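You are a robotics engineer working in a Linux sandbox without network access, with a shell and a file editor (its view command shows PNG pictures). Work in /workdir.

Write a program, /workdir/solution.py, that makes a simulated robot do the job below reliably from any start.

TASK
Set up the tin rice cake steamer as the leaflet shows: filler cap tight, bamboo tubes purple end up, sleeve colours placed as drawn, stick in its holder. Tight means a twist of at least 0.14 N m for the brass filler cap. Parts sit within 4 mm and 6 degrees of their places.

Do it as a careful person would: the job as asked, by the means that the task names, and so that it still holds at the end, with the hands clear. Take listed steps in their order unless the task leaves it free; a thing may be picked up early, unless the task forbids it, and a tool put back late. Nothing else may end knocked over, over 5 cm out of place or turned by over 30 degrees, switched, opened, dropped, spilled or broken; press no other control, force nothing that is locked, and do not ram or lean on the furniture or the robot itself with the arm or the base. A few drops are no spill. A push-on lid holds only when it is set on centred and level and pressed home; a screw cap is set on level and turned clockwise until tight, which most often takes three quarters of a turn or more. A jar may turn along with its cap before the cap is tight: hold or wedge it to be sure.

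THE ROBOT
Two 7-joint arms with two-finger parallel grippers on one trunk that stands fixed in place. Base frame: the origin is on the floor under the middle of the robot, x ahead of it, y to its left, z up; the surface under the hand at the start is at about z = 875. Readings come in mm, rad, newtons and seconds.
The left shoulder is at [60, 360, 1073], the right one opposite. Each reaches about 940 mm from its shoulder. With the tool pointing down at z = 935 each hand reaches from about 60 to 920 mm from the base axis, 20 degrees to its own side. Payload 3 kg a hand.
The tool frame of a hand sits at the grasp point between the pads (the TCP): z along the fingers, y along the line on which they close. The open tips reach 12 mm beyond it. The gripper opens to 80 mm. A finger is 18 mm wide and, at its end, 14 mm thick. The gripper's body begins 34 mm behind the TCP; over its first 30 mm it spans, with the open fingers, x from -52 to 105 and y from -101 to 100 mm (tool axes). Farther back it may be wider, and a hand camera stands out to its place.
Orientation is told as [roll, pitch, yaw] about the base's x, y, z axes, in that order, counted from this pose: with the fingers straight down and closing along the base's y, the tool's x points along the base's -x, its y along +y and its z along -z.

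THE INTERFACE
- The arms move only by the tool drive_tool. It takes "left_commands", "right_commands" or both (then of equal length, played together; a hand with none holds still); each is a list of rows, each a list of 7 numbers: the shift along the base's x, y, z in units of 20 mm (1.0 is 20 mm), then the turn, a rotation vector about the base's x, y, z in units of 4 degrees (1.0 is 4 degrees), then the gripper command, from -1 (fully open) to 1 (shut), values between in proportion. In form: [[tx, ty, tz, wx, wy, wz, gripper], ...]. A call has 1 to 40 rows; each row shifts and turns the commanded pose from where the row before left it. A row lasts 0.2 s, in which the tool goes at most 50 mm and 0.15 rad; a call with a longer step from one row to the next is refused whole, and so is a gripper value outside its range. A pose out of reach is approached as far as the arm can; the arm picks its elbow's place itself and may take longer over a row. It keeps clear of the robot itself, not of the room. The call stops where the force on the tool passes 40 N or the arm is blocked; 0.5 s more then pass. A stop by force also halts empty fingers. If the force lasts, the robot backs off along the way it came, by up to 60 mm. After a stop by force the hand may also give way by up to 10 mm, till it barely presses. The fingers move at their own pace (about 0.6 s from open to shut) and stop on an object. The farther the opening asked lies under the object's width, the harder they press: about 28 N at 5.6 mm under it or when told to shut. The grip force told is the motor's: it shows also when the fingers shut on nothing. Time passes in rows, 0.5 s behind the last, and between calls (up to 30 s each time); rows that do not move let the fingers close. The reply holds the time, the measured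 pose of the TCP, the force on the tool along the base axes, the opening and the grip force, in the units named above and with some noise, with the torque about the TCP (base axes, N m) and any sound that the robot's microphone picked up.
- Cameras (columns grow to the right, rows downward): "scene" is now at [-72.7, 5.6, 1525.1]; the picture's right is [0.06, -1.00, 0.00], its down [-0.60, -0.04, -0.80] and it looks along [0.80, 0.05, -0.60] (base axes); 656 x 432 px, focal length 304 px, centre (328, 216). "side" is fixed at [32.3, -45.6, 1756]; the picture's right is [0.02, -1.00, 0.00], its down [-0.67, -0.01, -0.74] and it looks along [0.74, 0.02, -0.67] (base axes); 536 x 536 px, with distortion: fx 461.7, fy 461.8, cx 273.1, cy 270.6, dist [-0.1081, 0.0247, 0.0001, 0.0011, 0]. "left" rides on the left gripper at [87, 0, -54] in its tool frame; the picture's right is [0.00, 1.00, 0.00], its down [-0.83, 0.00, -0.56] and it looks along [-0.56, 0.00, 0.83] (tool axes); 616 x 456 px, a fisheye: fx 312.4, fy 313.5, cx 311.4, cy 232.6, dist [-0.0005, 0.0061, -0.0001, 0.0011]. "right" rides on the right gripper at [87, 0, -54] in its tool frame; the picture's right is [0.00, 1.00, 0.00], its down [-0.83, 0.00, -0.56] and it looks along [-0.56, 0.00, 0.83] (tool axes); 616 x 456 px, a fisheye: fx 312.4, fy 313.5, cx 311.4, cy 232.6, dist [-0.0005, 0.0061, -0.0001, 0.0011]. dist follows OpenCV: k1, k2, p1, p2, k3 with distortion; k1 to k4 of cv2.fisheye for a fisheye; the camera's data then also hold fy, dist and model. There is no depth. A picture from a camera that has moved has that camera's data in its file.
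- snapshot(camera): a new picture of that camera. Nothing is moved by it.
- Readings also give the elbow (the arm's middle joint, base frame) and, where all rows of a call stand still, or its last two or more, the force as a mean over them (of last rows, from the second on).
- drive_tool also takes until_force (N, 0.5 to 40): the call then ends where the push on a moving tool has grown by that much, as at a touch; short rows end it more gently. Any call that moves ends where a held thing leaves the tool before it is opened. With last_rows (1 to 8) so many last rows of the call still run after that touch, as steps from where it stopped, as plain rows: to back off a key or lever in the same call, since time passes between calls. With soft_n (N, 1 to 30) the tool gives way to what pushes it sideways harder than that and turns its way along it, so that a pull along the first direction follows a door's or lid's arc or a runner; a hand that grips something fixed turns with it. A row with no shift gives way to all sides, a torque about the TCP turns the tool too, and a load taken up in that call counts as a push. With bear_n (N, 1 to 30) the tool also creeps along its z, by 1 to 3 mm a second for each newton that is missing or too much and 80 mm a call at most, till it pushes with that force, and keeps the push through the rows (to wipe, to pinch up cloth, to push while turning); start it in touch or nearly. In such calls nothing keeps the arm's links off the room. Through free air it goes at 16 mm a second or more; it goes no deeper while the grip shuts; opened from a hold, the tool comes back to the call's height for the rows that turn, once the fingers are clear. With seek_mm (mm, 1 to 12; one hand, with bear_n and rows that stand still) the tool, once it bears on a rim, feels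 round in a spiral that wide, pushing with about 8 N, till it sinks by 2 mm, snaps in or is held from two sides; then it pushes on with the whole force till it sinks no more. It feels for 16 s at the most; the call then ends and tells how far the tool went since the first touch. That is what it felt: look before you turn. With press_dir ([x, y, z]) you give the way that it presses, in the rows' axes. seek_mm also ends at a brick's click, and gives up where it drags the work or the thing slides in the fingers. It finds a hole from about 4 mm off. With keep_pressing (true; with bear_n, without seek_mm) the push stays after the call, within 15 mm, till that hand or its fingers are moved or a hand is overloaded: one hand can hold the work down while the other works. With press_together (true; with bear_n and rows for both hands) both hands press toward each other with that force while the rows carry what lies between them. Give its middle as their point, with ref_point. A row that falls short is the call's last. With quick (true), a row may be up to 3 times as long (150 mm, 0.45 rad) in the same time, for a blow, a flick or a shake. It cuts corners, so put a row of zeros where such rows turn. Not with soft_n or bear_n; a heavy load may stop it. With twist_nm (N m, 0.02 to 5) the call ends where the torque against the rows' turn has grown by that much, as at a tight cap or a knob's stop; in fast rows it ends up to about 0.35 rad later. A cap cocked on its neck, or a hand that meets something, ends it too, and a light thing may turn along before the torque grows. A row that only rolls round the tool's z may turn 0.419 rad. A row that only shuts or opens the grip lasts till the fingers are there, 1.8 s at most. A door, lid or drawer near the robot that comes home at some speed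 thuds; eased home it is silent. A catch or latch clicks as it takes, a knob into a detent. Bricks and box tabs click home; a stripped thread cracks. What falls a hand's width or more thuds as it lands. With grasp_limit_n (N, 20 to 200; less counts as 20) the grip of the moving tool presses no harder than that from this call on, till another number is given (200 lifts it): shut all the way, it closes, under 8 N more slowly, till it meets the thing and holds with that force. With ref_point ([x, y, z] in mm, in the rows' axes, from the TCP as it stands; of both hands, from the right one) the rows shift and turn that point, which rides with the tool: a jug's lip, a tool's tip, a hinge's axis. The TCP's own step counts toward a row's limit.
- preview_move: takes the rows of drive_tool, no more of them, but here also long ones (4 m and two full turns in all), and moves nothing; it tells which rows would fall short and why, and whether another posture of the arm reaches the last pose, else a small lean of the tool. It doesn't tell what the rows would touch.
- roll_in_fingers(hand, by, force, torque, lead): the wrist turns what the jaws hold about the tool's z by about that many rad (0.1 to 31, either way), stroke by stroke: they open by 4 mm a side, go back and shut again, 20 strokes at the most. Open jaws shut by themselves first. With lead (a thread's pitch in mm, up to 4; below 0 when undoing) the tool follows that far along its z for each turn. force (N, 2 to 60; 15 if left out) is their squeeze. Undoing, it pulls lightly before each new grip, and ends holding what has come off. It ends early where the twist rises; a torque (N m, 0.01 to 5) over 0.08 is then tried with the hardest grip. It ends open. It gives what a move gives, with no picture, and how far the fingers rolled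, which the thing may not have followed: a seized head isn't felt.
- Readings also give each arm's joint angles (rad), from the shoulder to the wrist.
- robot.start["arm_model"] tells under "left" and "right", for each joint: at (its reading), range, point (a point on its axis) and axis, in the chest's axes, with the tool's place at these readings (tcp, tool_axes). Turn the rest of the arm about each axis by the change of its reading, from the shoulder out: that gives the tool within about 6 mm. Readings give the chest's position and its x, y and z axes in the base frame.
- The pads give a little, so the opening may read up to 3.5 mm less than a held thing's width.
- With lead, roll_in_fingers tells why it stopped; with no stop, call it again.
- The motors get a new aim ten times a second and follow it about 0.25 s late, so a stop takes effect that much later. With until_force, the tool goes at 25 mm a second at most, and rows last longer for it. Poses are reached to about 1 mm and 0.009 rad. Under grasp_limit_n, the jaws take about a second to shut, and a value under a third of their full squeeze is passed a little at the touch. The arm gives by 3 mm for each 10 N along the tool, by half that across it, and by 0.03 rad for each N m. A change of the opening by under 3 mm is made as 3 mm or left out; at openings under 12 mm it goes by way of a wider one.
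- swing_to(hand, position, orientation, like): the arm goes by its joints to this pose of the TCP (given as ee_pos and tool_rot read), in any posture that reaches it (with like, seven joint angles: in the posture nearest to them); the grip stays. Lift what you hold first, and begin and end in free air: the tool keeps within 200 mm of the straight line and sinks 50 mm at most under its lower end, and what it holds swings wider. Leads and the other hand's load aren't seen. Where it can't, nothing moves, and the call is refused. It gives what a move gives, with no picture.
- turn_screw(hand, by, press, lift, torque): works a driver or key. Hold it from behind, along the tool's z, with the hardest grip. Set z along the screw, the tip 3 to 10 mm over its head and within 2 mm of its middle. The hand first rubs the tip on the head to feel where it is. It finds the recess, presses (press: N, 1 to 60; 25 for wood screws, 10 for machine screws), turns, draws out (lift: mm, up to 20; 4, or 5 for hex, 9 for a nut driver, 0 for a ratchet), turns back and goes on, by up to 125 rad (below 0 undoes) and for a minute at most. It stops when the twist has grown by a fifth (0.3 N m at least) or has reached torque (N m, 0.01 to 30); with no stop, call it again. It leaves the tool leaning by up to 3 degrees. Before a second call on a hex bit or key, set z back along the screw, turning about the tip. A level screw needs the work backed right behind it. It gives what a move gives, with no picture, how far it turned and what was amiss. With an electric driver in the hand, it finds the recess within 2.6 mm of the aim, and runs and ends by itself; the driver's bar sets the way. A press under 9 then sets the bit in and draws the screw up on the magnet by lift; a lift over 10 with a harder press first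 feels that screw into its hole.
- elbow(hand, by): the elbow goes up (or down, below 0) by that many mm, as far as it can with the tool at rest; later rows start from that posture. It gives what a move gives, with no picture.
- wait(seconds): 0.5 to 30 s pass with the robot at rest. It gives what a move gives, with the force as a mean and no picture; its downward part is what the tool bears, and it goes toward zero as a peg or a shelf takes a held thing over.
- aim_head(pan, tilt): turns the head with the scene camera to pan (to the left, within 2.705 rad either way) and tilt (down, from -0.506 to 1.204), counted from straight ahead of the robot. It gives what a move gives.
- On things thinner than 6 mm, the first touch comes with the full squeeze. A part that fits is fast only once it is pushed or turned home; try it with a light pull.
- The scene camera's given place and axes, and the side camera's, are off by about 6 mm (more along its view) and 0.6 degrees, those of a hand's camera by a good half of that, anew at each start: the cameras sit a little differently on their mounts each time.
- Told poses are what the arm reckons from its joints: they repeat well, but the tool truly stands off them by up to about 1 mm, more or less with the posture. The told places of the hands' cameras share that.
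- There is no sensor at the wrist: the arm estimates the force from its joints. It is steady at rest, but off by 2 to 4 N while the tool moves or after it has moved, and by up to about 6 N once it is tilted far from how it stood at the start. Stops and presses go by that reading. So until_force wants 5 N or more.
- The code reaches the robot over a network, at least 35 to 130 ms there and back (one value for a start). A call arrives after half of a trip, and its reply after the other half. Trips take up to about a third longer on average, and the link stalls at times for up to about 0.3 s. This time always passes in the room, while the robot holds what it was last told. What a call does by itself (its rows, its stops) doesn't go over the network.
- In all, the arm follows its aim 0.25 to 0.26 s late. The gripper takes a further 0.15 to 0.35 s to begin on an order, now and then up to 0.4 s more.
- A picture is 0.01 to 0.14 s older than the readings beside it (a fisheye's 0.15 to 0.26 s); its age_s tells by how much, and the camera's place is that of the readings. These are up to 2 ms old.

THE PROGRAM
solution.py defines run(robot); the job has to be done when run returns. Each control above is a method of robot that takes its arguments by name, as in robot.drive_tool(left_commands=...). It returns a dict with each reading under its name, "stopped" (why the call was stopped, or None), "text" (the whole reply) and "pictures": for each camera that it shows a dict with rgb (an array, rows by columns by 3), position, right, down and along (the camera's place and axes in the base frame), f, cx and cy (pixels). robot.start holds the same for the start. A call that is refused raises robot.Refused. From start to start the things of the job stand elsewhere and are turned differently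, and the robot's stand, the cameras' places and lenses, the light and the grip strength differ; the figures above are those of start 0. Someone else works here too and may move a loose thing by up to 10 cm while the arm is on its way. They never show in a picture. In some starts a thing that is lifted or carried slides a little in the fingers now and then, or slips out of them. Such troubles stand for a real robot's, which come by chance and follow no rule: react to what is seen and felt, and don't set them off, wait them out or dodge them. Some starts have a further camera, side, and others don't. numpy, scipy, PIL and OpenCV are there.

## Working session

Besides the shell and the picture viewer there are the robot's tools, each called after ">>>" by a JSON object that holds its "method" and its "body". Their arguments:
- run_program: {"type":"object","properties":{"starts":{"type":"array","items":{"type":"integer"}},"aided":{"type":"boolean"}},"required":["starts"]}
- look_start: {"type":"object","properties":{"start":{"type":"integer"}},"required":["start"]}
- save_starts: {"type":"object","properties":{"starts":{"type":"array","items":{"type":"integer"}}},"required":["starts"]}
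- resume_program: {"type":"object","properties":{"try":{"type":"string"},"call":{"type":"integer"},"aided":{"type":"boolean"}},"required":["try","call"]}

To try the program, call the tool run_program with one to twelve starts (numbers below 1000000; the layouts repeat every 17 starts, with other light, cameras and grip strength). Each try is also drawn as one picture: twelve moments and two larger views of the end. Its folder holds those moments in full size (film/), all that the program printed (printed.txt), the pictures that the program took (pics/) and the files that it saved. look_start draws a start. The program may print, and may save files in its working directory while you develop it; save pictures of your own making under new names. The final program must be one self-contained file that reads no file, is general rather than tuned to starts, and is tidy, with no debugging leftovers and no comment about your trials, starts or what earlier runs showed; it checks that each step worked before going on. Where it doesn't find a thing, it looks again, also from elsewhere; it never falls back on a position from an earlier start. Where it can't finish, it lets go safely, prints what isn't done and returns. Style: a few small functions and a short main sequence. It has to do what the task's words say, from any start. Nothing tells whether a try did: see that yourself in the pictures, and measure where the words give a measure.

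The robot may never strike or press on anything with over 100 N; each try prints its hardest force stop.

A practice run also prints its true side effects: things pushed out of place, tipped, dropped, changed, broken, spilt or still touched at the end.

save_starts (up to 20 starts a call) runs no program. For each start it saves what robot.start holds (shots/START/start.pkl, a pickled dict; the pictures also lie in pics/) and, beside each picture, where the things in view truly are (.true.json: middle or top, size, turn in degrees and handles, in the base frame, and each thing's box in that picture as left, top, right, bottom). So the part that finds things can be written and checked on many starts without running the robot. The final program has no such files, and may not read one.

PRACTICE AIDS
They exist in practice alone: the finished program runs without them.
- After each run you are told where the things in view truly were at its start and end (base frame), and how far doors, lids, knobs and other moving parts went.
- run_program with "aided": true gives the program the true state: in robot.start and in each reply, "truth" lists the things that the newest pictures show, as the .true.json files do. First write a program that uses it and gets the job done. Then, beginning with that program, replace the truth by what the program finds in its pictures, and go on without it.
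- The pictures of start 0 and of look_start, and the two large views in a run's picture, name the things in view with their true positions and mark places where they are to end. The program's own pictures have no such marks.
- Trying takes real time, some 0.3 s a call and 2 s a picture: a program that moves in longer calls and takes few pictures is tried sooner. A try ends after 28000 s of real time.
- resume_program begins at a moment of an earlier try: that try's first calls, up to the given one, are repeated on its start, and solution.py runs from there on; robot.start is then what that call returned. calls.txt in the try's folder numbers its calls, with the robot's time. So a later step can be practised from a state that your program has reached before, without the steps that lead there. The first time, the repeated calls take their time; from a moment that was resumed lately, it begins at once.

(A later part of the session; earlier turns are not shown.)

>>> {"method": "run_program", "body": {"starts": [67,72,73,74,75,76,77,78,79,80,81,82], "aided": true}}

```text
start 67: the program ran to its end; ended at 984 s after 568 calls; force stops 0; side effects: none; picture: runs/044_start67/film.png
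truly, at the start (base frame, mm): tin steamer boiler middle [703.0, 236.0, 935.0], turned -87.0 degrees; tin nozzle lid middle [690.0, -12.0, 898.0], turned -55.0 degrees; bamboo tube middle [745.0, -163.0, 956.0], turned -90.0 degrees; cloth grip sleeve middle [642.0, -199.0, 916.0], turned -90.0 degrees; bamboo tube middle [745.0, -219.0, 956.0], turned -90.0 degrees; cloth grip sleeve middle [642.0, -263.0, 916.0], turned -90.0 degrees; bamboo tube middle [745.0, -275.0, 956.0], turned -90.0 degrees; cloth grip sleeve middle [642.0, -135.0, 916.0], turned -90.0 degrees; push stick middle [743.0, -321.0, 969.0], turned -90.0 degrees; brass filler cap middle [645.0, -317.0, 897.0], turned -90.0 degrees; steamer parts tray middle [690.0, -130.0, 892.0], turned -90.0 degrees
truly, at the end (base frame, mm): tin steamer boiler middle [704.0, 234.0, 935.0], turned -87.0 degrees; tin nozzle lid middle [703.0, 234.0, 990.0], turned -86.0 degrees; bamboo tube middle [721.0, 280.0, 1058.0], turned 9.0 degrees; cloth grip sleeve middle [653.0, 231.0, 1042.0], turned -57.0 degrees; bamboo tube middle [727.0, 191.0, 1058.0], turned 26.0 degrees; cloth grip sleeve middle [727.0, 191.0, 1042.0], turned -71.0 degrees; bamboo tube middle [653.0, 231.0, 1058.0], turned 22.0 degrees; cloth grip sleeve middle [720.0, 280.0, 1042.0], turned -57.0 degrees; push stick middle [645.0, 157.0, 986.0], turned -52.0 degrees; brass filler cap middle [759.0, 237.0, 1000.0], turned 172.0 degrees; steamer leaflet middle [691.0, 600.0, 1008.0], turned -92.0 degrees; steamer parts tray middle [690.0, -130.0, 892.0], turned -90.0 degrees
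truly, parts that move: bowl cabinet left drawer slides from 0 (shut) to 328 (open) mm: 0 at the start, 0 to 0 on the way, 0 at the end; ice crusher lid turns from 0 (shut) to 110 (open) degrees: -0 at the start, -0 to -0 on the way, -0 at the end; bowl cabinet right drawer slides from 0 (shut) to 328 (open) mm: 0 at the start, 0 to 0 on the way, 0 at the end
['put on the lid: it slipped out of the fingers', 'put on the cap: it slipped out of the fingers', 'put in the red sleeve: it slipped out of the fingers', 'The steamer is set up.'] The steamer is set up.

start 72: the program ran to its end; ended at 891 s after 492 calls; force stops 0; side effects: none; picture: runs/044_start72/film.png
truly, at the start (base frame, mm): tin steamer boiler middle [670.0, 188.0, 935.0], turned -83.0 degrees; tin nozzle lid middle [688.0, -63.0, 898.0], turned -58.0 degrees; bamboo tube middle [736.0, -216.0, 956.0], turned -93.0 degrees; cloth grip sleeve middle [631.0, -247.0, 916.0], turned -93.0 degrees; bamboo tube middle [733.0, -272.0, 956.0], turned -93.0 degrees; cloth grip sleeve middle [628.0, -311.0, 916.0], turned -93.0 degrees; bamboo tube middle [730.0, -328.0, 956.0], turned -93.0 degrees; cloth grip sleeve middle [634.0, -183.0, 916.0], turned -93.0 degrees; push stick middle [726.0, -374.0, 969.0], turned -93.0 degrees; brass filler cap middle [628.0, -365.0, 897.0], turned -93.0 degrees
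truly, at the end (base frame, mm): tin steamer boiler middle [670.0, 188.0, 935.0], turned -84.0 degrees; tin nozzle lid middle [669.0, 189.0, 990.0], turned -83.0 degrees; bamboo tube middle [684.0, 236.0, 1058.0], turned 5.0 degrees; cloth grip sleeve middle [620.0, 182.0, 1042.0], turned -51.0 degrees; bamboo tube middle [695.0, 147.0, 1058.0], turned -27.0 degrees; cloth grip sleeve middle [695.0, 147.0, 1042.0], turned -54.0 degrees; bamboo tube middle [619.0, 182.0, 1058.0], turned 18.0 degrees; cloth grip sleeve middle [684.0, 236.0, 1042.0], turned -29.0 degrees; push stick middle [616.0, 108.0, 986.0], turned -51.0 degrees; brass filler cap middle [725.0, 194.0, 1000.0], turned -155.0 degrees; steamer leaflet middle [678.0, 578.0, 1008.0], turned -87.0 degrees; steamer parts tray middle [682.0, -181.0, 892.0], turned -93.0 degrees
truly, parts that move: bowl cabinet left drawer slides from 0 (shut) to 328 (open) mm: 0 at the start, 0 to 0 on the way, 0 at the end; bowl cabinet right drawer slides from 0 (shut) to 328 (open) mm: 0 at the start, 0 to 0 on the way, 0 at the end
['The steamer is set up.'] The steamer is set up.

start 73: the program ran to its end; ended at 895 s after 492 calls; force stops 0; side effects: none; picture: runs/044_start73/film.png
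truly, at the start (base frame, mm): tin steamer boiler middle [696.0, 241.0, 935.0], turned -87.0 degrees; tin nozzle lid middle [698.0, -4.0, 898.0], turned -59.0 degrees; bamboo tube middle [741.0, -159.0, 956.0], turned -94.0 degrees; cloth grip sleeve middle [636.0, -187.0, 916.0], turned -94.0 degrees; bamboo tube middle [737.0, -215.0, 956.0], turned -94.0 degrees; cloth grip sleeve middle [631.0, -250.0, 916.0], turned -94.0 degrees; bamboo tube middle [732.0, -270.0, 956.0], turned -94.0 degrees; cloth grip sleeve middle [640.0, -123.0, 916.0], turned -94.0 degrees; push stick middle [727.0, -316.0, 969.0], turned -94.0 degrees; brass filler cap middle [629.0, -304.0, 897.0], turned -94.0 degrees
truly, at the end (base frame, mm): tin steamer boiler middle [695.0, 240.0, 935.0], turned -88.0 degrees; tin nozzle lid middle [695.0, 239.0, 990.0], turned -88.0 degrees; bamboo tube middle [714.0, 285.0, 1058.0], turned 13.0 degrees; cloth grip sleeve middle [644.0, 237.0, 1042.0], turned -43.0 degrees; bamboo tube middle [717.0, 194.0, 1058.0], turned 30.0 degrees; cloth grip sleeve middle [718.0, 194.0, 1042.0], turned 12.0 degrees; bamboo tube middle [644.0, 238.0, 1058.0], turned 17.0 degrees; cloth grip sleeve middle [715.0, 284.0, 1042.0], turned -23.0 degrees; push stick middle [638.0, 166.0, 987.0], turned -56.0 degrees; brass filler cap middle [750.0, 242.0, 1000.0], turned -170.0 degrees; steamer leaflet middle [683.0, 603.0, 1008.0], turned -87.0 degrees; steamer parts tray middle [689.0, -122.0, 892.0], turned -94.0 degrees
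truly, parts that move: bowl cabinet left drawer slides from 0 (shut) to 328 (open) mm: 0 at the start, 0 to 0 on the way, 0 at the end; ice crusher lid turns from 0 (shut) to 110 (open) degrees: -0 at the start, -0 to -0 on the way, -0 at the end; bowl cabinet right drawer slides from 0 (shut) to 328 (open) mm: 0 at the start, 0 to 0 on the way, 0 at the end
['The steamer is set up.'] The steamer is set up.

start 74: the program ran to its end; ended at 870 s after 493 calls; force stops 0; side effects: none; picture: runs/044_start74/film.png
truly, at the start (base frame, mm): tin steamer boiler middle [657.0, 251.0, 935.0], turned -91.0 degrees; tin nozzle lid middle [698.0, -5.0, 898.0], turned -59.0 degrees; bamboo tube middle [743.0, -159.0, 956.0], turned -94.0 degrees; cloth grip sleeve middle [637.0, -188.0, 916.0], turned -94.0 degrees; bamboo tube middle [739.0, -215.0, 956.0], turned -94.0 degrees; cloth grip sleeve middle [633.0, -252.0, 916.0], turned -94.0 degrees; bamboo tube middle [735.0, -271.0, 956.0], turned -94.0 degrees; cloth grip sleeve middle [642.0, -124.0, 916.0], turned -94.0 degrees; push stick middle [730.0, -317.0, 969.0], turned -94.0 degrees; brass filler cap middle [632.0, -306.0, 897.0], turned -94.0 degrees; steamer parts tray middle [690.0, -122.0, 892.0], turned -94.0 degrees; ice block middle [861.0, 188.0, 896.0], turned 180.0 degrees; ice block middle [885.0, 140.0, 896.0], turned 180.0 degrees; ice tub middle [885.0, 165.0, 890.0], turned 180.0 degrees; ice block middle [909.0, 188.0, 896.0], turned 180.0 degrees
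truly, at the end (base frame, mm): tin steamer boiler middle [658.0, 249.0, 935.0], turned -93.0 degrees; tin nozzle lid middle [657.0, 249.0, 990.0], turned -93.0 degrees; bamboo tube middle [681.0, 293.0, 1058.0], turned 14.0 degrees; cloth grip sleeve middle [608.0, 252.0, 1042.0], turned -59.0 degrees; bamboo tube middle [675.0, 203.0, 1058.0], turned 10.0 degrees; cloth grip sleeve middle [676.0, 203.0, 1042.0], turned -8.0 degrees; bamboo tube middle [608.0, 252.0, 1058.0], turned 18.0 degrees; cloth grip sleeve middle [681.0, 293.0, 1042.0], turned -63.0 degrees; push stick middle [593.0, 180.0, 986.0], turned -52.0 degrees; brass filler cap middle [713.0, 246.0, 1000.0], turned 170.0 degrees; steamer leaflet middle [674.0, 617.0, 1008.0], turned -92.0 degrees; steamer parts tray middle [690.0, -122.0, 892.0], turned -94.0 degrees
truly, parts that move: bowl cabinet left drawer slides from 0 (shut) to 328 (open) mm: 0 at the start, 0 to 0 on the way, 0 at the end; bowl cabinet right drawer slides from 0 (shut) to 328 (open) mm: 0 at the start, 0 to 0 on the way, 0 at the end; ice crusher lid turns from 0 (shut) to 110 (open) degrees: -0 at the start, -0 to -0 on the way, -0 at the end
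['The steamer is set up.'] The steamer is set up.

start 75: the program ran to its end; ended at 890 s after 506 calls; force stops 0; side effects: none; picture: runs/044_start75/film.png
truly, at the start (base frame, mm): tin steamer boiler middle [686.0, 253.0, 935.0], turned -96.0 degrees; tin nozzle lid middle [683.0, -9.0, 898.0], turned -57.0 degrees; bamboo tube middle [733.0, -161.0, 956.0], turned -92.0 degrees; cloth grip sleeve middle [629.0, -194.0, 916.0], turned -92.0 degrees; bamboo tube middle [732.0, -217.0, 956.0], turned -92.0 degrees; cloth grip sleeve middle [627.0, -258.0, 916.0], turned -92.0 degrees; bamboo tube middle [730.0, -273.0, 956.0], turned -92.0 degrees; cloth grip sleeve middle [631.0, -130.0, 916.0], turned -92.0 degrees; push stick middle [727.0, -319.0, 969.0], turned -92.0 degrees; brass filler cap middle [629.0, -312.0, 897.0], turned -92.0 degrees; ice block middle [861.0, 188.0, 896.0], turned -180.0 degrees; ice block middle [885.0, 140.0, 896.0], turned -180.0 degrees; ice tub middle [885.0, 165.0, 890.0], turned -180.0 degrees; steamer parts tray middle [679.0, -126.0, 892.0], turned -92.0 degrees; ice block middle [909.0, 188.0, 896.0], turned -180.0 degrees; garlic clove middle [890.0, -10.0, 882.0], turned -90.0 degrees
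truly, at the end (base frame, mm): tin steamer boiler middle [686.0, 251.0, 935.0], turned -96.0 degrees; tin nozzle lid middle [685.0, 251.0, 990.0], turned -96.0 degrees; bamboo tube middle [710.0, 294.0, 1058.0], turned 18.0 degrees; cloth grip sleeve middle [636.0, 256.0, 1042.0], turned -56.0 degrees; bamboo tube middle [701.0, 204.0, 1058.0], turned 13.0 degrees; cloth grip sleeve middle [702.0, 205.0, 1042.0], turned 5.0 degrees; bamboo tube middle [636.0, 256.0, 1058.0], turned 23.0 degrees; cloth grip sleeve middle [710.0, 294.0, 1042.0], turned -59.0 degrees; push stick middle [617.0, 187.0, 987.0], turned -51.0 degrees; brass filler cap middle [741.0, 245.0, 1000.0], turned 165.0 degrees; steamer leaflet middle [676.0, 608.0, 1008.0], turned -87.0 degrees; steamer parts tray middle [679.0, -126.0, 892.0], turned -92.0 degrees
truly, parts that move: bowl cabinet left drawer slides from 0 (shut) to 328 (open) mm: 0 at the start, 0 to 0 on the way, 0 at the end; bowl cabinet right drawer slides from 0 (shut) to 328 (open) mm: 0 at the start, 0 to 0 on the way, 0 at the end; ice crusher lid turns from 0 (shut) to 110 (open) degrees: -0 at the start, -0 to -0 on the way, -0 at the end
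['The steamer is set up.'] SHORT left travel [ 518.4  379.1 1209.6] to [ 520.  380. 1210.] [-0.1 -0.1] F [-2.2  0.   0.2] w 80.

start 76: the program ran to its end; ended at 850 s after 494 calls; force stops 0; side effects: none; picture: runs/044_start76/film.png
truly, at the start (base frame, mm): tin steamer boiler middle [688.0, 308.0, 935.0], turned -89.0 degrees; tin nozzle lid middle [679.0, 39.0, 898.0], turned -54.0 degrees; bamboo tube middle [738.0, -110.0, 956.0], turned -89.0 degrees; cloth grip sleeve middle [636.0, -149.0, 916.0], turned -89.0 degrees; bamboo tube middle [739.0, -166.0, 956.0], turned -89.0 degrees; cloth grip sleeve middle [637.0, -213.0, 916.0], turned -89.0 degrees; bamboo tube middle [740.0, -222.0, 956.0], turned -89.0 degrees; cloth grip sleeve middle [634.0, -85.0, 916.0], turned -89.0 degrees; push stick middle [740.0, -269.0, 969.0], turned -89.0 degrees; brass filler cap middle [641.0, -267.0, 897.0], turned -89.0 degrees; steamer parts tray middle [682.0, -79.0, 892.0], turned -89.0 degrees; ice block middle [861.0, 238.0, 896.0], turned -180.0 degrees
truly, at the end (base frame, mm): tin steamer boiler middle [690.0, 306.0, 935.0], turned -91.0 degrees; tin nozzle lid middle [688.0, 306.0, 990.0], turned -90.0 degrees; bamboo tube middle [709.0, 351.0, 1058.0], turned 23.0 degrees; cloth grip sleeve middle [638.0, 307.0, 1042.0], turned -36.0 degrees; bamboo tube middle [709.0, 260.0, 1058.0], turned 19.0 degrees; cloth grip sleeve middle [710.0, 261.0, 1042.0], turned 0.0 degrees; bamboo tube middle [639.0, 306.0, 1058.0], turned 26.0 degrees; cloth grip sleeve middle [709.0, 351.0, 1042.0], turned -54.0 degrees; push stick middle [628.0, 235.0, 987.0], turned -50.0 degrees; brass filler cap middle [745.0, 305.0, 1000.0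], turned 177.0 degrees; steamer leaflet middle [698.0, 658.0, 1008.0], turned -90.0 degrees
truly, parts that move: bowl cabinet left drawer slides from 0 (shut) to 328 (open) mm: 0 at the start, 0 to 0 on the way, 0 at the end; bowl cabinet right drawer slides from 0 (shut) to 328 (open) mm: 0 at the start, 0 to 0 on the way, 0 at the end; ice crusher lid turns from 0 (shut) to 110 (open) degrees: -0 at the start, -0 to -0 on the way, -0 at the end
['The steamer is set up.'] The steamer is set up.

start 77: the program ran to its end; ended at 1127 s after 659 calls; force stops 0; side effects: none; picture: runs/044_start77/film.png
truly, at the start (base frame, mm): tin steamer boiler middle [669.0, 194.0, 935.0], turned -94.0 degrees; tin nozzle lid middle [678.0, -62.0, 898.0], turned -56.0 degrees; bamboo tube middle [730.0, -214.0, 956.0], turned -91.0 degrees; cloth grip sleeve middle [627.0, -248.0, 916.0], turned -91.0 degrees; bamboo tube middle [729.0, -270.0, 956.0], turned -91.0 degrees; cloth grip sleeve middle [625.0, -312.0, 916.0], turned -91.0 degrees; bamboo tube middle [728.0, -326.0, 956.0], turned -91.0 degrees; cloth grip sleeve middle [628.0, -184.0, 916.0], turned -91.0 degrees; push stick middle [726.0, -373.0, 969.0], turned -91.0 degrees; brass filler cap middle [627.0, -366.0, 897.0], turned -91.0 degrees; steamer parts tray middle [676.0, -180.0, 892.0], turned -91.0 degrees
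truly, at the end (base frame, mm): tin steamer boiler middle [668.0, 192.0, 935.0], turned -96.0 degrees; tin nozzle lid middle [666.0, 192.0, 990.0], turned -95.0 degrees; bamboo tube middle [692.0, 236.0, 1058.0], turned 4.0 degrees; cloth grip sleeve middle [617.0, 197.0, 1042.0], turned -65.0 degrees; bamboo tube middle [683.0, 146.0, 1058.0], turned 25.0 degrees; cloth grip sleeve middle [684.0, 146.0, 1042.0], turned -65.0 degrees; bamboo tube middle [617.0, 197.0, 1058.0], turned 17.0 degrees; cloth grip sleeve middle [693.0, 235.0, 1042.0], turned -48.0 degrees; push stick middle [599.0, 126.0, 986.0], turned -48.0 degrees; brass filler cap middle [722.0, 187.0, 1000.0], turned -172.0 degrees; steamer leaflet middle [674.0, 540.0, 1008.0], turned -87.0 degrees; steamer parts tray middle [676.0, -180.0, 892.0], turned -91.0 degrees
truly, parts that move: bowl cabinet left drawer slides from 0 (shut) to 328 (open) mm: 0 at the start, 0 to 0 on the way, 0 at the end; bowl cabinet right drawer slides from 0 (shut) to 328 (open) mm: 0 at the start, 0 to 0 on the way, 0 at the end
['put in the left tube: it has slid too far in the fingers', 'put in the front tube: it slipped out of the fingers', 'put in the front tube: it slipped out of the fingers', 'put in the red sleeve: it slipped out of the fingers', 'The steamer is set up.'] The steamer is set up.

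start 78: the program ran to its end; ended at 853 s after 490 calls; force stops 0; side effects: none; picture: runs/044_start78/film.png
truly, at the start (base frame, mm): tin steamer boiler middle [682.0, 203.0, 935.0], turned -95.0 degrees; tin nozzle lid middle [686.0, -53.0, 898.0], turned -57.0 degrees; bamboo tube middle [736.0, -206.0, 956.0], turned -92.0 degrees; cloth grip sleeve middle [632.0, -239.0, 916.0], turned -92.0 degrees; bamboo tube middle [735.0, -262.0, 956.0], turned -92.0 degrees; cloth grip sleeve middle [630.0, -303.0, 916.0], turned -92.0 degrees; bamboo tube middle [733.0, -318.0, 956.0], turned -92.0 degrees; cloth grip sleeve middle [634.0, -175.0, 916.0], turned -92.0 degrees; push stick middle [729.0, -364.0, 969.0], turned -92.0 degrees; brass filler cap middle [632.0, -357.0, 897.0], turned -92.0 degrees; ice block middle [861.0, 138.0, 896.0], turned -180.0 degrees; melamine bowl middle [885.0, 275.0, 903.0], turned -180.0 degrees; ice block middle [885.0, 90.0, 896.0], turned -180.0 degrees; ice tub middle [885.0, 115.0, 890.0], turned -180.0 degrees; ice block middle [909.0, 138.0, 896.0], turned -180.0 degrees; steamer parts tray middle [682.0, -171.0, 892.0], turned -92.0 degrees
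truly, at the end (base frame, mm): tin steamer boiler middle [682.0, 202.0, 935.0], turned -95.0 degrees; tin nozzle lid middle [681.0, 203.0, 990.0], turned -96.0 degrees; bamboo tube middle [706.0, 246.0, 1058.0], turned 6.0 degrees; cloth grip sleeve middle [631.0, 208.0, 1042.0], turned -59.0 degrees; bamboo tube middle [697.0, 156.0, 1058.0], turned 24.0 degrees; cloth grip sleeve middle [697.0, 156.0, 1042.0], turned -74.0 degrees; bamboo tube middle [631.0, 208.0, 1058.0], turned 21.0 degrees; cloth grip sleeve middle [706.0, 246.0, 1042.0], turned -49.0 degrees; push stick middle [613.0, 134.0, 986.0], turned -49.0 degrees; brass filler cap middle [736.0, 197.0, 1000.0], turned -174.0 degrees; steamer leaflet middle [678.0, 562.0, 1008.0], turned -86.0 degrees; steamer parts tray middle [683.0, -171.0, 892.0], turned -92.0 degrees
truly, parts that move: bowl cabinet left drawer slides from 0 (shut) to 328 (open) mm: 0 at the start, 0 to 0 on the way, 0 at the end; bowl cabinet right drawer slides from 0 (shut) to 328 (open) mm: 0 at the start, 0 to 0 on the way, 0 at the end; ice crusher lid turns from 0 (shut) to 110 (open) degrees: -0 at the start, -0 to -0 on the way, -0 at the end
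['The steamer is set up.'] The steamer is set up.

start 79: the program ran to its end; ended at 990 s after 568 calls; force stops 0; side effects: none; picture: runs/044_start79/film.png
truly, at the start (base frame, mm): tin steamer boiler middle [679.0, 196.0, 935.0], turned -96.0 degrees; tin nozzle lid middle [690.0, -62.0, 898.0], turned -55.0 degrees; bamboo tube middle [745.0, -213.0, 956.0], turned -90.0 degrees; cloth grip sleeve middle [642.0, -249.0, 916.0], turned -90.0 degrees; bamboo tube middle [745.0, -269.0, 956.0], turned -90.0 degrees; cloth grip sleeve middle [642.0, -313.0, 916.0], turned -90.0 degrees; bamboo tube middle [745.0, -325.0, 956.0], turned -90.0 degrees; cloth grip sleeve middle [642.0, -185.0, 916.0], turned -90.0 degrees; push stick middle [743.0, -371.0, 969.0], turned -90.0 degrees; brass filler cap middle [645.0, -367.0, 897.0], turned -90.0 degrees
truly, at the end (base frame, mm): tin steamer boiler middle [657.0, 148.0, 935.0], turned -100.0 degrees; tin nozzle lid middle [656.0, 148.0, 990.0], turned -99.0 degrees; bamboo tube middle [684.0, 189.0, 1058.0], turned -5.0 degrees; cloth grip sleeve middle [606.0, 156.0, 1042.0], turned -39.0 degrees; bamboo tube middle [669.0, 100.0, 1058.0], turned 21.0 degrees; cloth grip sleeve middle [669.0, 101.0, 1042.0], turned 16.0 degrees; bamboo tube middle [606.0, 156.0, 1058.0], turned 8.0 degrees; cloth grip sleeve middle [684.0, 189.0, 1042.0], turned -39.0 degrees; push stick middle [584.0, 86.0, 986.0], turned -48.0 degrees; brass filler cap middle [711.0, 139.0, 1000.0], turned 94.0 degrees; steamer leaflet middle [677.0, 545.0, 1008.0], turned -89.0 degrees; steamer parts tray middle [690.0, -180.0, 892.0], turned -90.0 degrees
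truly, parts that move: bowl cabinet left drawer slides from 0 (shut) to 328 (open) mm: 0 at the start, 0 to 0 on the way, 0 at the end; bowl cabinet right drawer slides from 0 (shut) to 328 (open) mm: 0 at the start, 0 to 0 on the way, 0 at the end
['put on the lid: the boiler is not where it was', 'put on the lid: the boiler has moved', 'put in the left tube: it slipped out of the fingers', 'The steamer is set up.'] The steamer is set up.

start 80: the program ran to its end; ended at 859 s after 492 calls; force stops 0; side effects: none; picture: runs/044_start80/film.png
truly, at the start (base frame, mm): tin steamer boiler middle [665.0, 245.0, 935.0], turned -90.0 degrees; tin nozzle lid middle [690.0, -12.0, 898.0], turned -55.0 degrees; bamboo tube middle [745.0, -163.0, 956.0], turned -90.0 degrees; cloth grip sleeve middle [642.0, -199.0, 916.0], turned -90.0 degrees; bamboo tube middle [745.0, -219.0, 956.0], turned -90.0 degrees; cloth grip sleeve middle [642.0, -263.0, 916.0], turned -90.0 degrees; bamboo tube middle [745.0, -275.0, 956.0], turned -90.0 degrees; cloth grip sleeve middle [642.0, -135.0, 916.0], turned -90.0 degrees; push stick middle [743.0, -321.0, 969.0], turned -90.0 degrees; brass filler cap middle [645.0, -317.0, 897.0], turned -90.0 degrees; ice block middle [861.0, 188.0, 896.0], turned -180.0 degrees; ice block middle [885.0, 140.0, 896.0], turned -180.0 degrees; ice tub middle [885.0, 165.0, 890.0], turned -180.0 degrees; ice block middle [909.0, 188.0, 896.0], turned -180.0 degrees; melamine bowl middle [885.0, 325.0, 903.0], turned -180.0 degrees; steamer parts tray middle [690.0, -130.0, 892.0], turned -90.0 degrees
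truly, at the end (base frame, mm): tin steamer boiler middle [665.0, 244.0, 935.0], turned -91.0 degrees; tin nozzle lid middle [667.0, 244.0, 990.0], turned -92.0 degrees; bamboo tube middle [689.0, 288.0, 1058.0], turned 19.0 degrees; cloth grip sleeve middle [615.0, 245.0, 1042.0], turned -55.0 degrees; bamboo tube middle [686.0, 199.0, 1058.0], turned 25.0 degrees; cloth grip sleeve middle [687.0, 199.0, 1042.0], turned -60.0 degrees; bamboo tube middle [616.0, 245.0, 1058.0], turned 22.0 degrees; cloth grip sleeve middle [689.0, 289.0, 1042.0], turned -48.0 degrees; push stick middle [603.0, 170.0, 986.0], turned -49.0 degrees; brass filler cap middle [720.0, 243.0, 1000.0], turned -173.0 degrees; steamer leaflet middle [695.0, 628.0, 1008.0], turned -90.0 degrees; steamer parts tray middle [690.0, -130.0, 892.0], turned -90.0 degrees
truly, parts that move: bowl cabinet left drawer slides from 0 (shut) to 328 (open) mm: 0 at the start, 0 to 0 on the way, 0 at the end; mould plunger slides from 0 (shut) to 12 (open) mm: -0 at the start, -0 to -0 on the way, -0 at the end; bowl cabinet right drawer slides from 0 (shut) to 328 (open) mm: 0 at the start, 0 to 0 on the way, 0 at the end; ice crusher lid turns from 0 (shut) to 110 (open) degrees: -0 at the start, -0 to -0 on the way, -0 at the end
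['The steamer is set up.'] The steamer is set up.

start 81: the program ran to its end; ended at 935 s after 537 calls; force stops 0; side effects: none; picture: runs/044_start81/film.png
truly, at the start (base frame, mm): tin steamer boiler middle [659.0, 211.0, 935.0], turned -91.0 degrees; tin nozzle lid middle [681.0, -65.0, 898.0], turned -52.0 degrees; bamboo tube middle [744.0, -212.0, 956.0], turned -87.0 degrees; cloth grip sleeve middle [643.0, -254.0, 916.0], turned -87.0 degrees; bamboo tube middle [747.0, -268.0, 956.0], turned -87.0 degrees; cloth grip sleeve middle [646.0, -318.0, 916.0], turned -87.0 degrees; bamboo tube middle [750.0, -324.0, 956.0], turned -87.0 degrees; cloth grip sleeve middle [639.0, -190.0, 916.0], turned -87.0 degrees; push stick middle [751.0, -371.0, 969.0], turned -87.0 degrees; brass filler cap middle [652.0, -372.0, 897.0], turned -87.0 degrees; steamer parts tray middle [687.0, -182.0, 892.0], turned -87.0 degrees
truly, at the end (base frame, mm): tin steamer boiler middle [658.0, 210.0, 935.0], turned -93.0 degrees; tin nozzle lid middle [657.0, 210.0, 990.0], turned -94.0 degrees; bamboo tube middle [681.0, 254.0, 1058.0], turned 14.0 degrees; cloth grip sleeve middle [607.0, 213.0, 1042.0], turned -56.0 degrees; bamboo tube middle [675.0, 164.0, 1058.0], turned 19.0 degrees; cloth grip sleeve middle [675.0, 164.0, 1042.0], turned -60.0 degrees; bamboo tube middle [607.0, 213.0, 1058.0], turned 17.0 degrees; cloth grip sleeve middle [682.0, 253.0, 1042.0], turned -54.0 degrees; push stick middle [593.0, 140.0, 986.0], turned -43.0 degrees; brass filler cap middle [713.0, 207.0, 1000.0], turned 3.0 degrees; steamer leaflet middle [690.0, 550.0, 1008.0], turned -90.0 degrees; steamer parts tray middle [687.0, -182.0,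 892.0], turned -87.0 degrees
truly, parts that move: bowl cabinet left drawer slides from 0 (shut) to 328 (open) mm: 0 at the start, 0 to 0 on the way, 0 at the end; bowl cabinet right drawer slides from 0 (shut) to 328 (open) mm: 0 at the start, 0 to 0 on the way, 0 at the end
['put in the blue sleeve: it slipped out of the fingers', 'The steamer is set up.'] The steamer is set up.

start 82: the program ran to its end; ended at 1018 s after 578 calls; force stops 0; side effects: none; picture: runs/044_start82/film.png
truly, at the start (base frame, mm): tin steamer boiler middle [761.0, 153.0, 935.0], turned -89.0 degrees; tin nozzle lid middle [732.0, -107.0, 898.0], turned -57.0 degrees; bamboo tube middle [781.0, -260.0, 956.0], turned -92.0 degrees; cloth grip sleeve middle [677.0, -292.0, 916.0], turned -92.0 degrees; bamboo tube middle [779.0, -316.0, 956.0], turned -92.0 degrees; cloth grip sleeve middle [675.0, -356.0, 916.0], turned -92.0 degrees; bamboo tube middle [777.0, -372.0, 956.0], turned -92.0 degrees; cloth grip sleeve middle [679.0, -229.0, 916.0], turned -92.0 degrees; push stick middle [773.0, -418.0, 969.0], turned -92.0 degrees; brass filler cap middle [676.0, -410.0, 897.0], turned -92.0 degrees; steamer parts tray middle [727.0, -225.0, 892.0], turned -92.0 degrees
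truly, at the end (base frame, mm): tin steamer boiler middle [761.0, 152.0, 935.0], turned -89.0 degrees; tin nozzle lid middle [760.0, 151.0, 990.0], turned -90.0 degrees; bamboo tube middle [781.0, 196.0, 1058.0], turned -18.0 degrees; cloth grip sleeve middle [710.0, 151.0, 1042.0], turned -60.0 degrees; bamboo tube middle [781.0, 106.0, 1058.0], turned 13.0 degrees; cloth grip sleeve middle [782.0, 106.0, 1042.0], turned 15.0 degrees; bamboo tube middle [710.0, 151.0, 1058.0], turned 19.0 degrees; cloth grip sleeve middle [782.0, 197.0, 1042.0], turned -58.0 degrees; push stick middle [699.0, 77.0, 986.0], turned -47.0 degrees; brass filler cap middle [816.0, 152.0, 1000.0], turned -175.0 degrees; steamer leaflet middle [745.0, 521.0, 1008.0], turned -89.0 degrees; steamer parts tray middle [727.0, -225.0, 892.0], turned -92.0 degrees
truly, parts that move: bowl cabinet left drawer slides from 0 (shut) to 328 (open) mm: 0 at the start, 0 to 0 on the way, 0 at the end; mould plunger slides from 0 (shut) to 12 (open) mm: -0 at the start, -0 to -0 on the way, -0 at the end; bowl cabinet right drawer slides from 0 (shut) to 328 (open) mm: 0 at the start, 0 to 0 on the way, 0 at the end; ice crusher lid turns from 0 (shut) to 110 (open) degrees: -0 at the start, -0 to -0 on the way, -0 at the end
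['put on the lid: it slipped out of the fingers', 'put in the left tube: it has slid too far in the fingers', 'put in the left tube: it slipped out of the fingers', 'The steamer is set up.'] The steamer is set up.
```

```bash
cd /workdir; dev/sum 044 0; for d in runs/044_start*; do echo $d $(grep "SEE stick" $d/out.txt | tail -1 | sed 's/.*ERR//'); done; sed -n '/STEP put on the cap/,/STEP put in the left tube/p' runs/044_start79/out.txt | grep -v "SEE tube\|SEE sleeve\|SEE stick" | cut -c1-200
```

```text
== 044_start67 lidtries 1 inserts 26 torque 0.43 0.49 
== 044_start72 lidtries 1 inserts 25 torque 0.25 0.23 
== 044_start73 lidtries 1 inserts 25 torque 0.25 0.32 
== 044_start74 lidtries 1 inserts 25 torque 0.24 0.52 
== 044_start75 lidtries 1 inserts 25 torque 0.03 -0.10 0.16 0.28 
== 044_start76 lidtries 1 inserts 25 torque 0.48 0.32 
== 044_start77 lidtries 1 inserts 26 torque 0.03 0.01 -0.03 0.05 0.10 0.26 0.30 
== 044_start78 lidtries 1 inserts 25 torque 0.30 0.35 
== 044_start79 lidtries 1 inserts 27 torque 0.24 0.32 
== 044_start80 lidtries 1 inserts 25 torque 0.29 0.38 
== 044_start81 lidtries 1 inserts 25 torque -0.01 0.09 -0.05 0.30 0.26 
== 044_start82 lidtries 1 inserts 26 torque 0.35 0.47 
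runs/044_start67 [-2.1 1.8 0.5] tt 0 0.0s
runs/044_start72 [-3.2 2.6 -0.5] tt 0 0.0s
runs/044_start73 [ 0.4 0.3 -2.8] tt 2 0.0s
runs/044_start74 [-1.3 2.6 -0.7] tt 0 0.0s
runs/044_start75 [ 7.3 0.7 -1.4] tt 2 0.0s
runs/044_start76 [-1.2 0.8 -2. ] tt 2 0.0s
runs/044_start77 [-2.4 1.9 -1.3] tt 0 0.0s
runs/044_start78 [-2.5 4.5 -0.9] tt 0 0.0s
runs/044_start79 [-0.8 2.4 -0.7] tt 0 0.0s
runs/044_start80 [-4.1 4.1 -0.4] tt 0 0.0s
runs/044_start81 [-1.5 1.3 -0.8] tt 0 0.0s
runs/044_start82 [-2.7 3.6 -0.7] tt 0 0.0s
STEP put on the cap 212.9 cpu 36
   POSTURE left [-0.693, -0.382, 0.539] [-0.171, -0.321, 0.108] [ 520.   380.  1210.4] [-0.2  0.2]
   SEE cap #32 right r8 0.75 by sight [ 643.9 -367.3  881.6] d[1.1 6.4 0. ] tilt 0.1 ERR [-1.1 -0.3  0.6] tt 0 0.0s
   CHOOSE right [ 642.9 -373.7  908.6] [68.6 24. ] room 13.6 stretch 478
   SHORT right travel [ 641.4 -373.5  962.6] to [ 642.9 -373.7  963.6] [68.5 23.9] F [ 0.6 -1.1 -0.2] w 45.1  [-0.094, 0.201, -0.007, 2.143, 0.595, 0.768, -1.726]
   SEE cap #33 right r14 0.60 by sight [ 643.9 -367.8  881.4] d[ 1.   5.9 -0.2] tilt 0.1 ERR [-1.1 -0.8  0.4] tt 0 0.0s
   LOAD cap #34 right 0.64 tcp in thing [ 0.7 -1.4 27.5] tilt 0.1 w 30.8 ERR [-1.6 -0.9  0.9] tt 0
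   CHOOSE right [667.3 -47.3 908.5] [47.3 23.9] room 18.0 stretch 525
   STOP right put_down [667.3 -47.1 909.8] to [667.3 -47.3 890.5] [47.4 24.4] F [-1.2  0.2 -0.4] w 30.6 stopped in row 16 (right hand): the force on  
   CHOOSE left [666.  -46.5 908. ] [56.1 12. ] room 19.4 stretch 651
   SEE cap #35 left r14 0.62 by sight [669.8 -45.4 880.4] d[ 3.9  1.1 -0.6] tilt 0.1 ERR [ 1.8  0.6 -0.6] tt 0 0.0s
   SHORT left pick [669.2 -44.9 951. ] to [669.8 -45.4 952.4] [56.  12.2] F [ 0.2 -0.2 -0.9] w 30.9  [0.386, 0.735, 0.351, 1.337, -0.487, 1.166, 1.838]
   LOAD cap #36 left 0.67 tcp in thing [ 0.6  0.7 24.8] tilt 0.5 w 30.9 ERR [ 0.3 -0.7  0.2] tt 0
   CHOOSE left [ 711.4  141.2 1014.8] [-98.5  12.1] room 12.6 stretch 614
   LOAD cap #37 left 0.71 tcp in thing [ 1.  -1.1 24.5] tilt 0.4 w 30.9 ERR [0.3 0.4 0.3] tt 0
   SEE pipe #37 left r8 0.90 by sight [711.2 143.2 995. ] d[0.2 1.3 0. ] tilt 0.0  0.0s
   STOP left insert [ 710.4  141.8 1014.8] to [ 709.8  142.5 1005.5] [-98.5  12.2] F [-0.1  0.5  1. ] w 30.9 stopped in row 7 (left hand): the force on th 
   SEE rim #38 left r12 0.62 by sight [655.9 148.9 972.9] d[-0.6  0.  -0.1] tilt 0.0  0.1s
   SEE rim #38 left r12 0.62 by sight [655.9 148.9 972.9] d[-0.6  0.  -0.1] tilt 0.0  0.1s
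   SEE rim #38 left r12 0.62 by sight [655.9 148.9 972.9] d[-0.6  0.  -0.1] tilt 0.0  0.1s
   SEE cap #38 left r10 0.71 by sight [711.1 142.9 989.2] d[ 0.7  1.  -0.8] tilt 0.2 ERR [ 1.   0.9 -0.8] tt 0 0.0s
STEP tighten the cap 288.6 cpu 38
   SEE holder #40 right r8 0.51 by sight [583.6  83.7 959. ] d[-1.3  0.3  0. ] tilt 0.0  0.0s
   SHORT left travel [ 709.2  142.1 1073.9] to [ 710.4  141.9 1075. ] [55.2 12. ] F [1.5 0.1 0.2] w 38.1  [-0.171, 0.483, 0.686, 1.522, -0.536, 1.243, 1.592]
   SEE lid #41 left r8 0.74 by sight [655.7 149.2 973.1] d[-0.2  0.2  0.1] tilt 0.0 ERR [0.7 0.2 0.1] tt 0 dyaw -0.2 0.0s
   SEE lid #41 left r8 0.44 by sight [655.7 149.7 973. ] d[-0.1  0.8  0. ] tilt 0.0 ERR [0.7 0.7 0. ] tt 0 dyaw -5.0 0.0s
   SEE lid #41 left r8 0.44 by sight [655.6 149.1 973. ] d[-0.3  0.2  0. ] tilt 0.0 ERR [0.6 0.1 0. ] tt 0 dyaw 4.9 0.0s
   STOP left tighten [ 710.9  140.6 1016.3] to [ 710.1  141.3 1015.4] [-53.2  12. ] F [0.9 0.4 0.3] w 30.4 stopped in row 17 (left hand): the torque gre 
   TORQUE 0.24 [-65.2  12. ]
   TORQUE 0.32 [43. 12.]
   SHORT right tighten [ 538.2   44.  1001.7] to [ 539.1   42.7 1001.6] [42.8 44.4] F [ 0.3 -0.5 -0.7] w 35.7  [0.452, 0.201, 0.243, 2.377, -0.028, -0.204, -0.047]
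   SEE rim #42 left r12 0.63 by sight [656.4 148.3 972.9] d[ 0.7 -0.9 -0.1] tilt 0.0  0.1s
   SEE rim #42 left r12 0.63 by sight [656.4 148.2 972.9] d[ 0.7 -0.9 -0.1] tilt 0.0  0.1s
   SEE rim #42 left r12 0.63 by sight [656.4 148.3 972.9] d[ 0.7 -0.9 -0.1] tilt 0.0  0.1s
   SEE cap #42 left r10 0.71 by sight [711.8 139.5 983.5] d[ 1.1 -0.1 -0.5] tilt 0.2 ERR [ 0.7  0.5 -0.5] tt 0 0.0s
STEP put in the left tube 460.2 cpu 40
```

View /workdir/runs/044_start79/film.png

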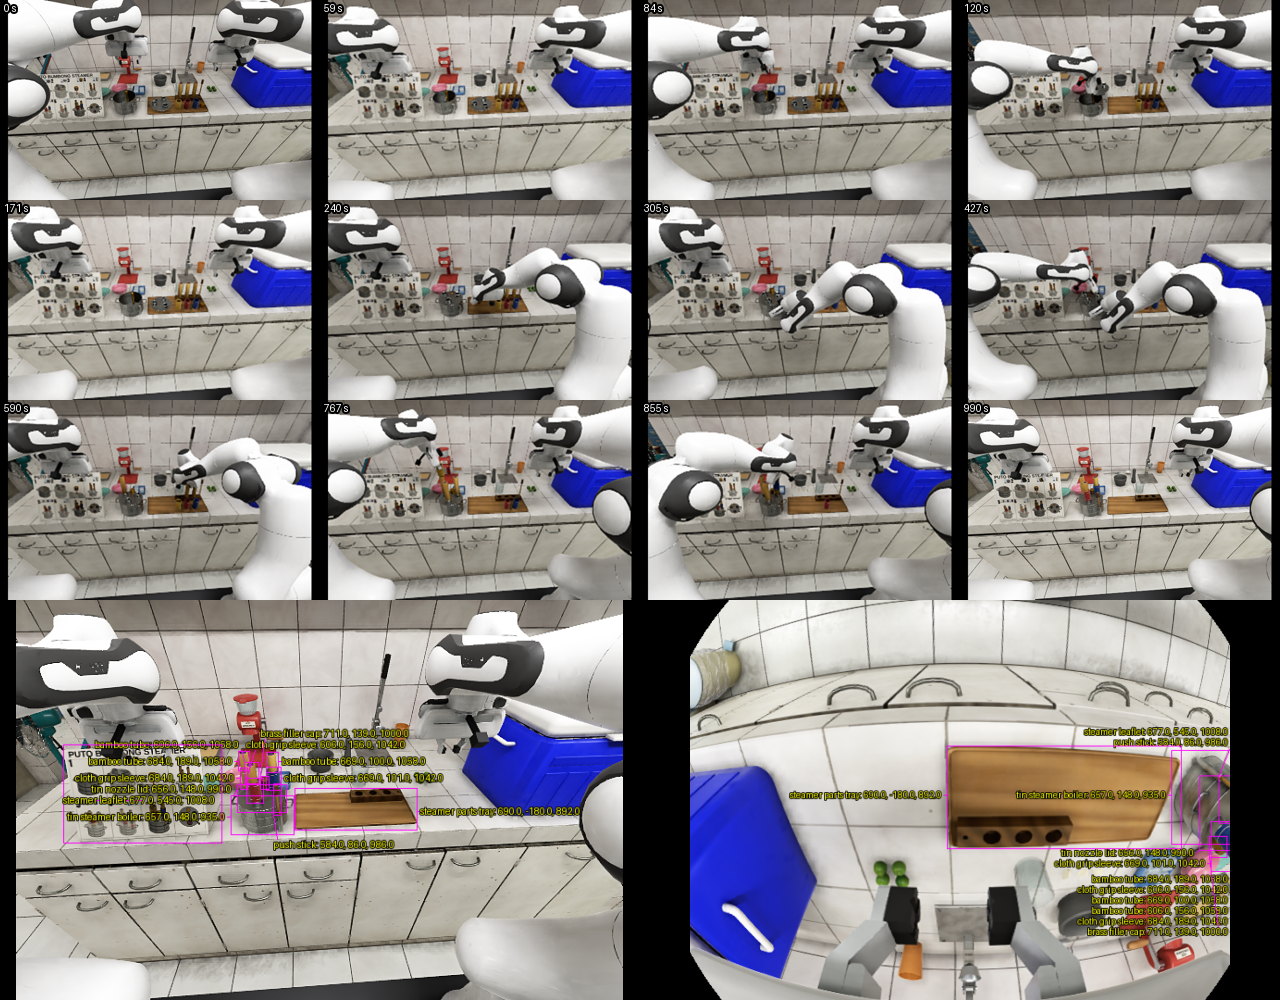

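```bash
cd /workdir; cp dev/main.py dev/main_044.py; awk 'length>120 {print NR": "$0}' dev/main.py
```

```text
115:                          [(0, 0, 20.4, 69.8), (0, 0, 15.7, 68.5), (0, 0, 20.5, 61), (0, 0, 20.8, 9.7), (0, 0, 20.4, .8)],
125: SHAPES = {'boiler': BOILER, 'leaflet': LEAFLET, 'pipe': PIPE, 'holder': HOLDER, 'lid': LID, **dict.fromkeys(TUBES, TUBE),
191:             hidden |= (enters < leaves) & (miss + flat * np.maximum(nearest - enters, leaves - nearest) ** 2 > bore ** 2)
215:     return Thing(shape, floor + UP * shape.solids[-1][2] - polar(shape.length / 2, way), turned(UP * way) @ turned((0, 90, 0)))
296:         score = (sample(self.grain, self.project(points + shifts[:, None])) * np.c_[x * x - y * y, 2 * x * y]).sum((1, 2))
326:         return not wide or all(other.distance(thing.point(np.outer((.5, .9), UP * shape.length))) > 8 for other in others)
338:     return max((thing for thing in guesses if thing.score >= shape.least * doubt), key=lambda thing: thing.score, default=None)
350:     return rim and detect(views, [Thing(shape, rim.at, turned(UP * heading)) for heading in range(0, 360, 5)], 3, LOOSE, others)
426:         stopped, short = self.reply['stopped'], 'out of reach' in self.reply['text'] and norm(self.read('ee_pos') - to) > 2
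484:         return abs(attitude[1]) < 20 or tool_axes(attitude)[:, 2] @ unit((at - self.shoulder) * FLAT) > .6 * np.sin(np.radians(abs(attitude[1])))
507:                        for x, y, radius, bottom, top, _ in (*self.load.shape.solids, *self.load.shape.bulk) for z in (bottom, top)]
525:         self.seats = {'lid': ('boiler', (0, 0, 98)), 'pipe': ('lid', (*PIPE_AT, 22)), 'holder': ('lid', (*HOLDER_AT, -14)),
548:             if all(hand.room(start + share * (end - start), hand.attitude + share * (attitude - hand.attitude), things) > 10
568:         ranked = sorted(((hand.merit(*option, rise, things, opening) - .05 * rank, *option) for rank, option in enumerate(options)),
592:                 yield middle, [self.look_at(hand, middle + polar(side, heading + 90), heading, 410) for side in (-50, 50)]
620:                 views = [self.look_at(hand, thing.middle, ahead + turn, 220, lean=20) for turn in (side, side - np.copysign(50, side))]
623:                     near, far = sorted((found, found.flipped()), key=lambda end: norm(end.point(UP * mark.rings[0][3]) - views[0].eye))
624:                     return near if views[0].likeness(Thing(mark, near.at, near.axes), shifts=grid(2, 1)).max() > .4 else far
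632:         found = list(filter(None, (detect(views, [pose], radius, give, self.others(name, 'boiler'), doubt) for pose in poses)))
634:             self.things[name] = max(found, key=lambda thing: thing.score - .02 * norm(turn_between(near.axes, thing.axes)))
643:         fit(views, lid, (30, 30, .3, 0, 0, 10), self.others('lid'), (14, 12, 10, 8, 6, 6, 4, 3, 2.5, 2.5), (3, 3, 3, .35, .35, .35))
701:         views = [self.look_at(self.left, self.things['boiler'].at + 130 * UP, heading, 290, lean=12) for heading in (20, -25)]
721:         """List the poses in which the hand may take a thing, the better first. Taken aslant, it can be tipped upright."""
725:             return [(thing.point((*SOCKETS[2], height)), (wrapped(thing.heading + side), lean)) for lean in leans for side in (-90, 90)]
728:             attitudes = [(way, -48)] if aslant else [(way + back, lean) for lean in (0, 15, -15, -30, -45) for back in (0, 180)]
729:             return [(at, (hand.unwound(at, heading), lean)) for heading, lean in attitudes if hand.allows(at, (heading, lean))]
777:         spot = max(best + grid(30, 15), key=lambda at: min(60, *(thing.distance(at[None]) for thing in others)) - .01 * norm(at - best))
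784:         return max((hand.merit(*grip, 60, self.others(name), opening) for grip in self.grips(hand, thing, aslant=True)), default=-50)
788:         hand, shape, others, options = self.nearer(self.things[name].point(UP * SHAPES[name].grip[0])), SHAPES[name], self.others(name), []
822:         elif name not in ('lid', 'stick') and hand.span(thing.at) > max(hand.span(self.spare) + 10, self.right.span(thing.at)):
837:         heading = self.choose(hand, options, depth - stay[2] + 12, self.others(name, base), thing.shape.grip[1] + 12)[1][0]
901:         """Turn on in small steps and give the mean torque that the cap bears, as the difference that letting go makes."""
```

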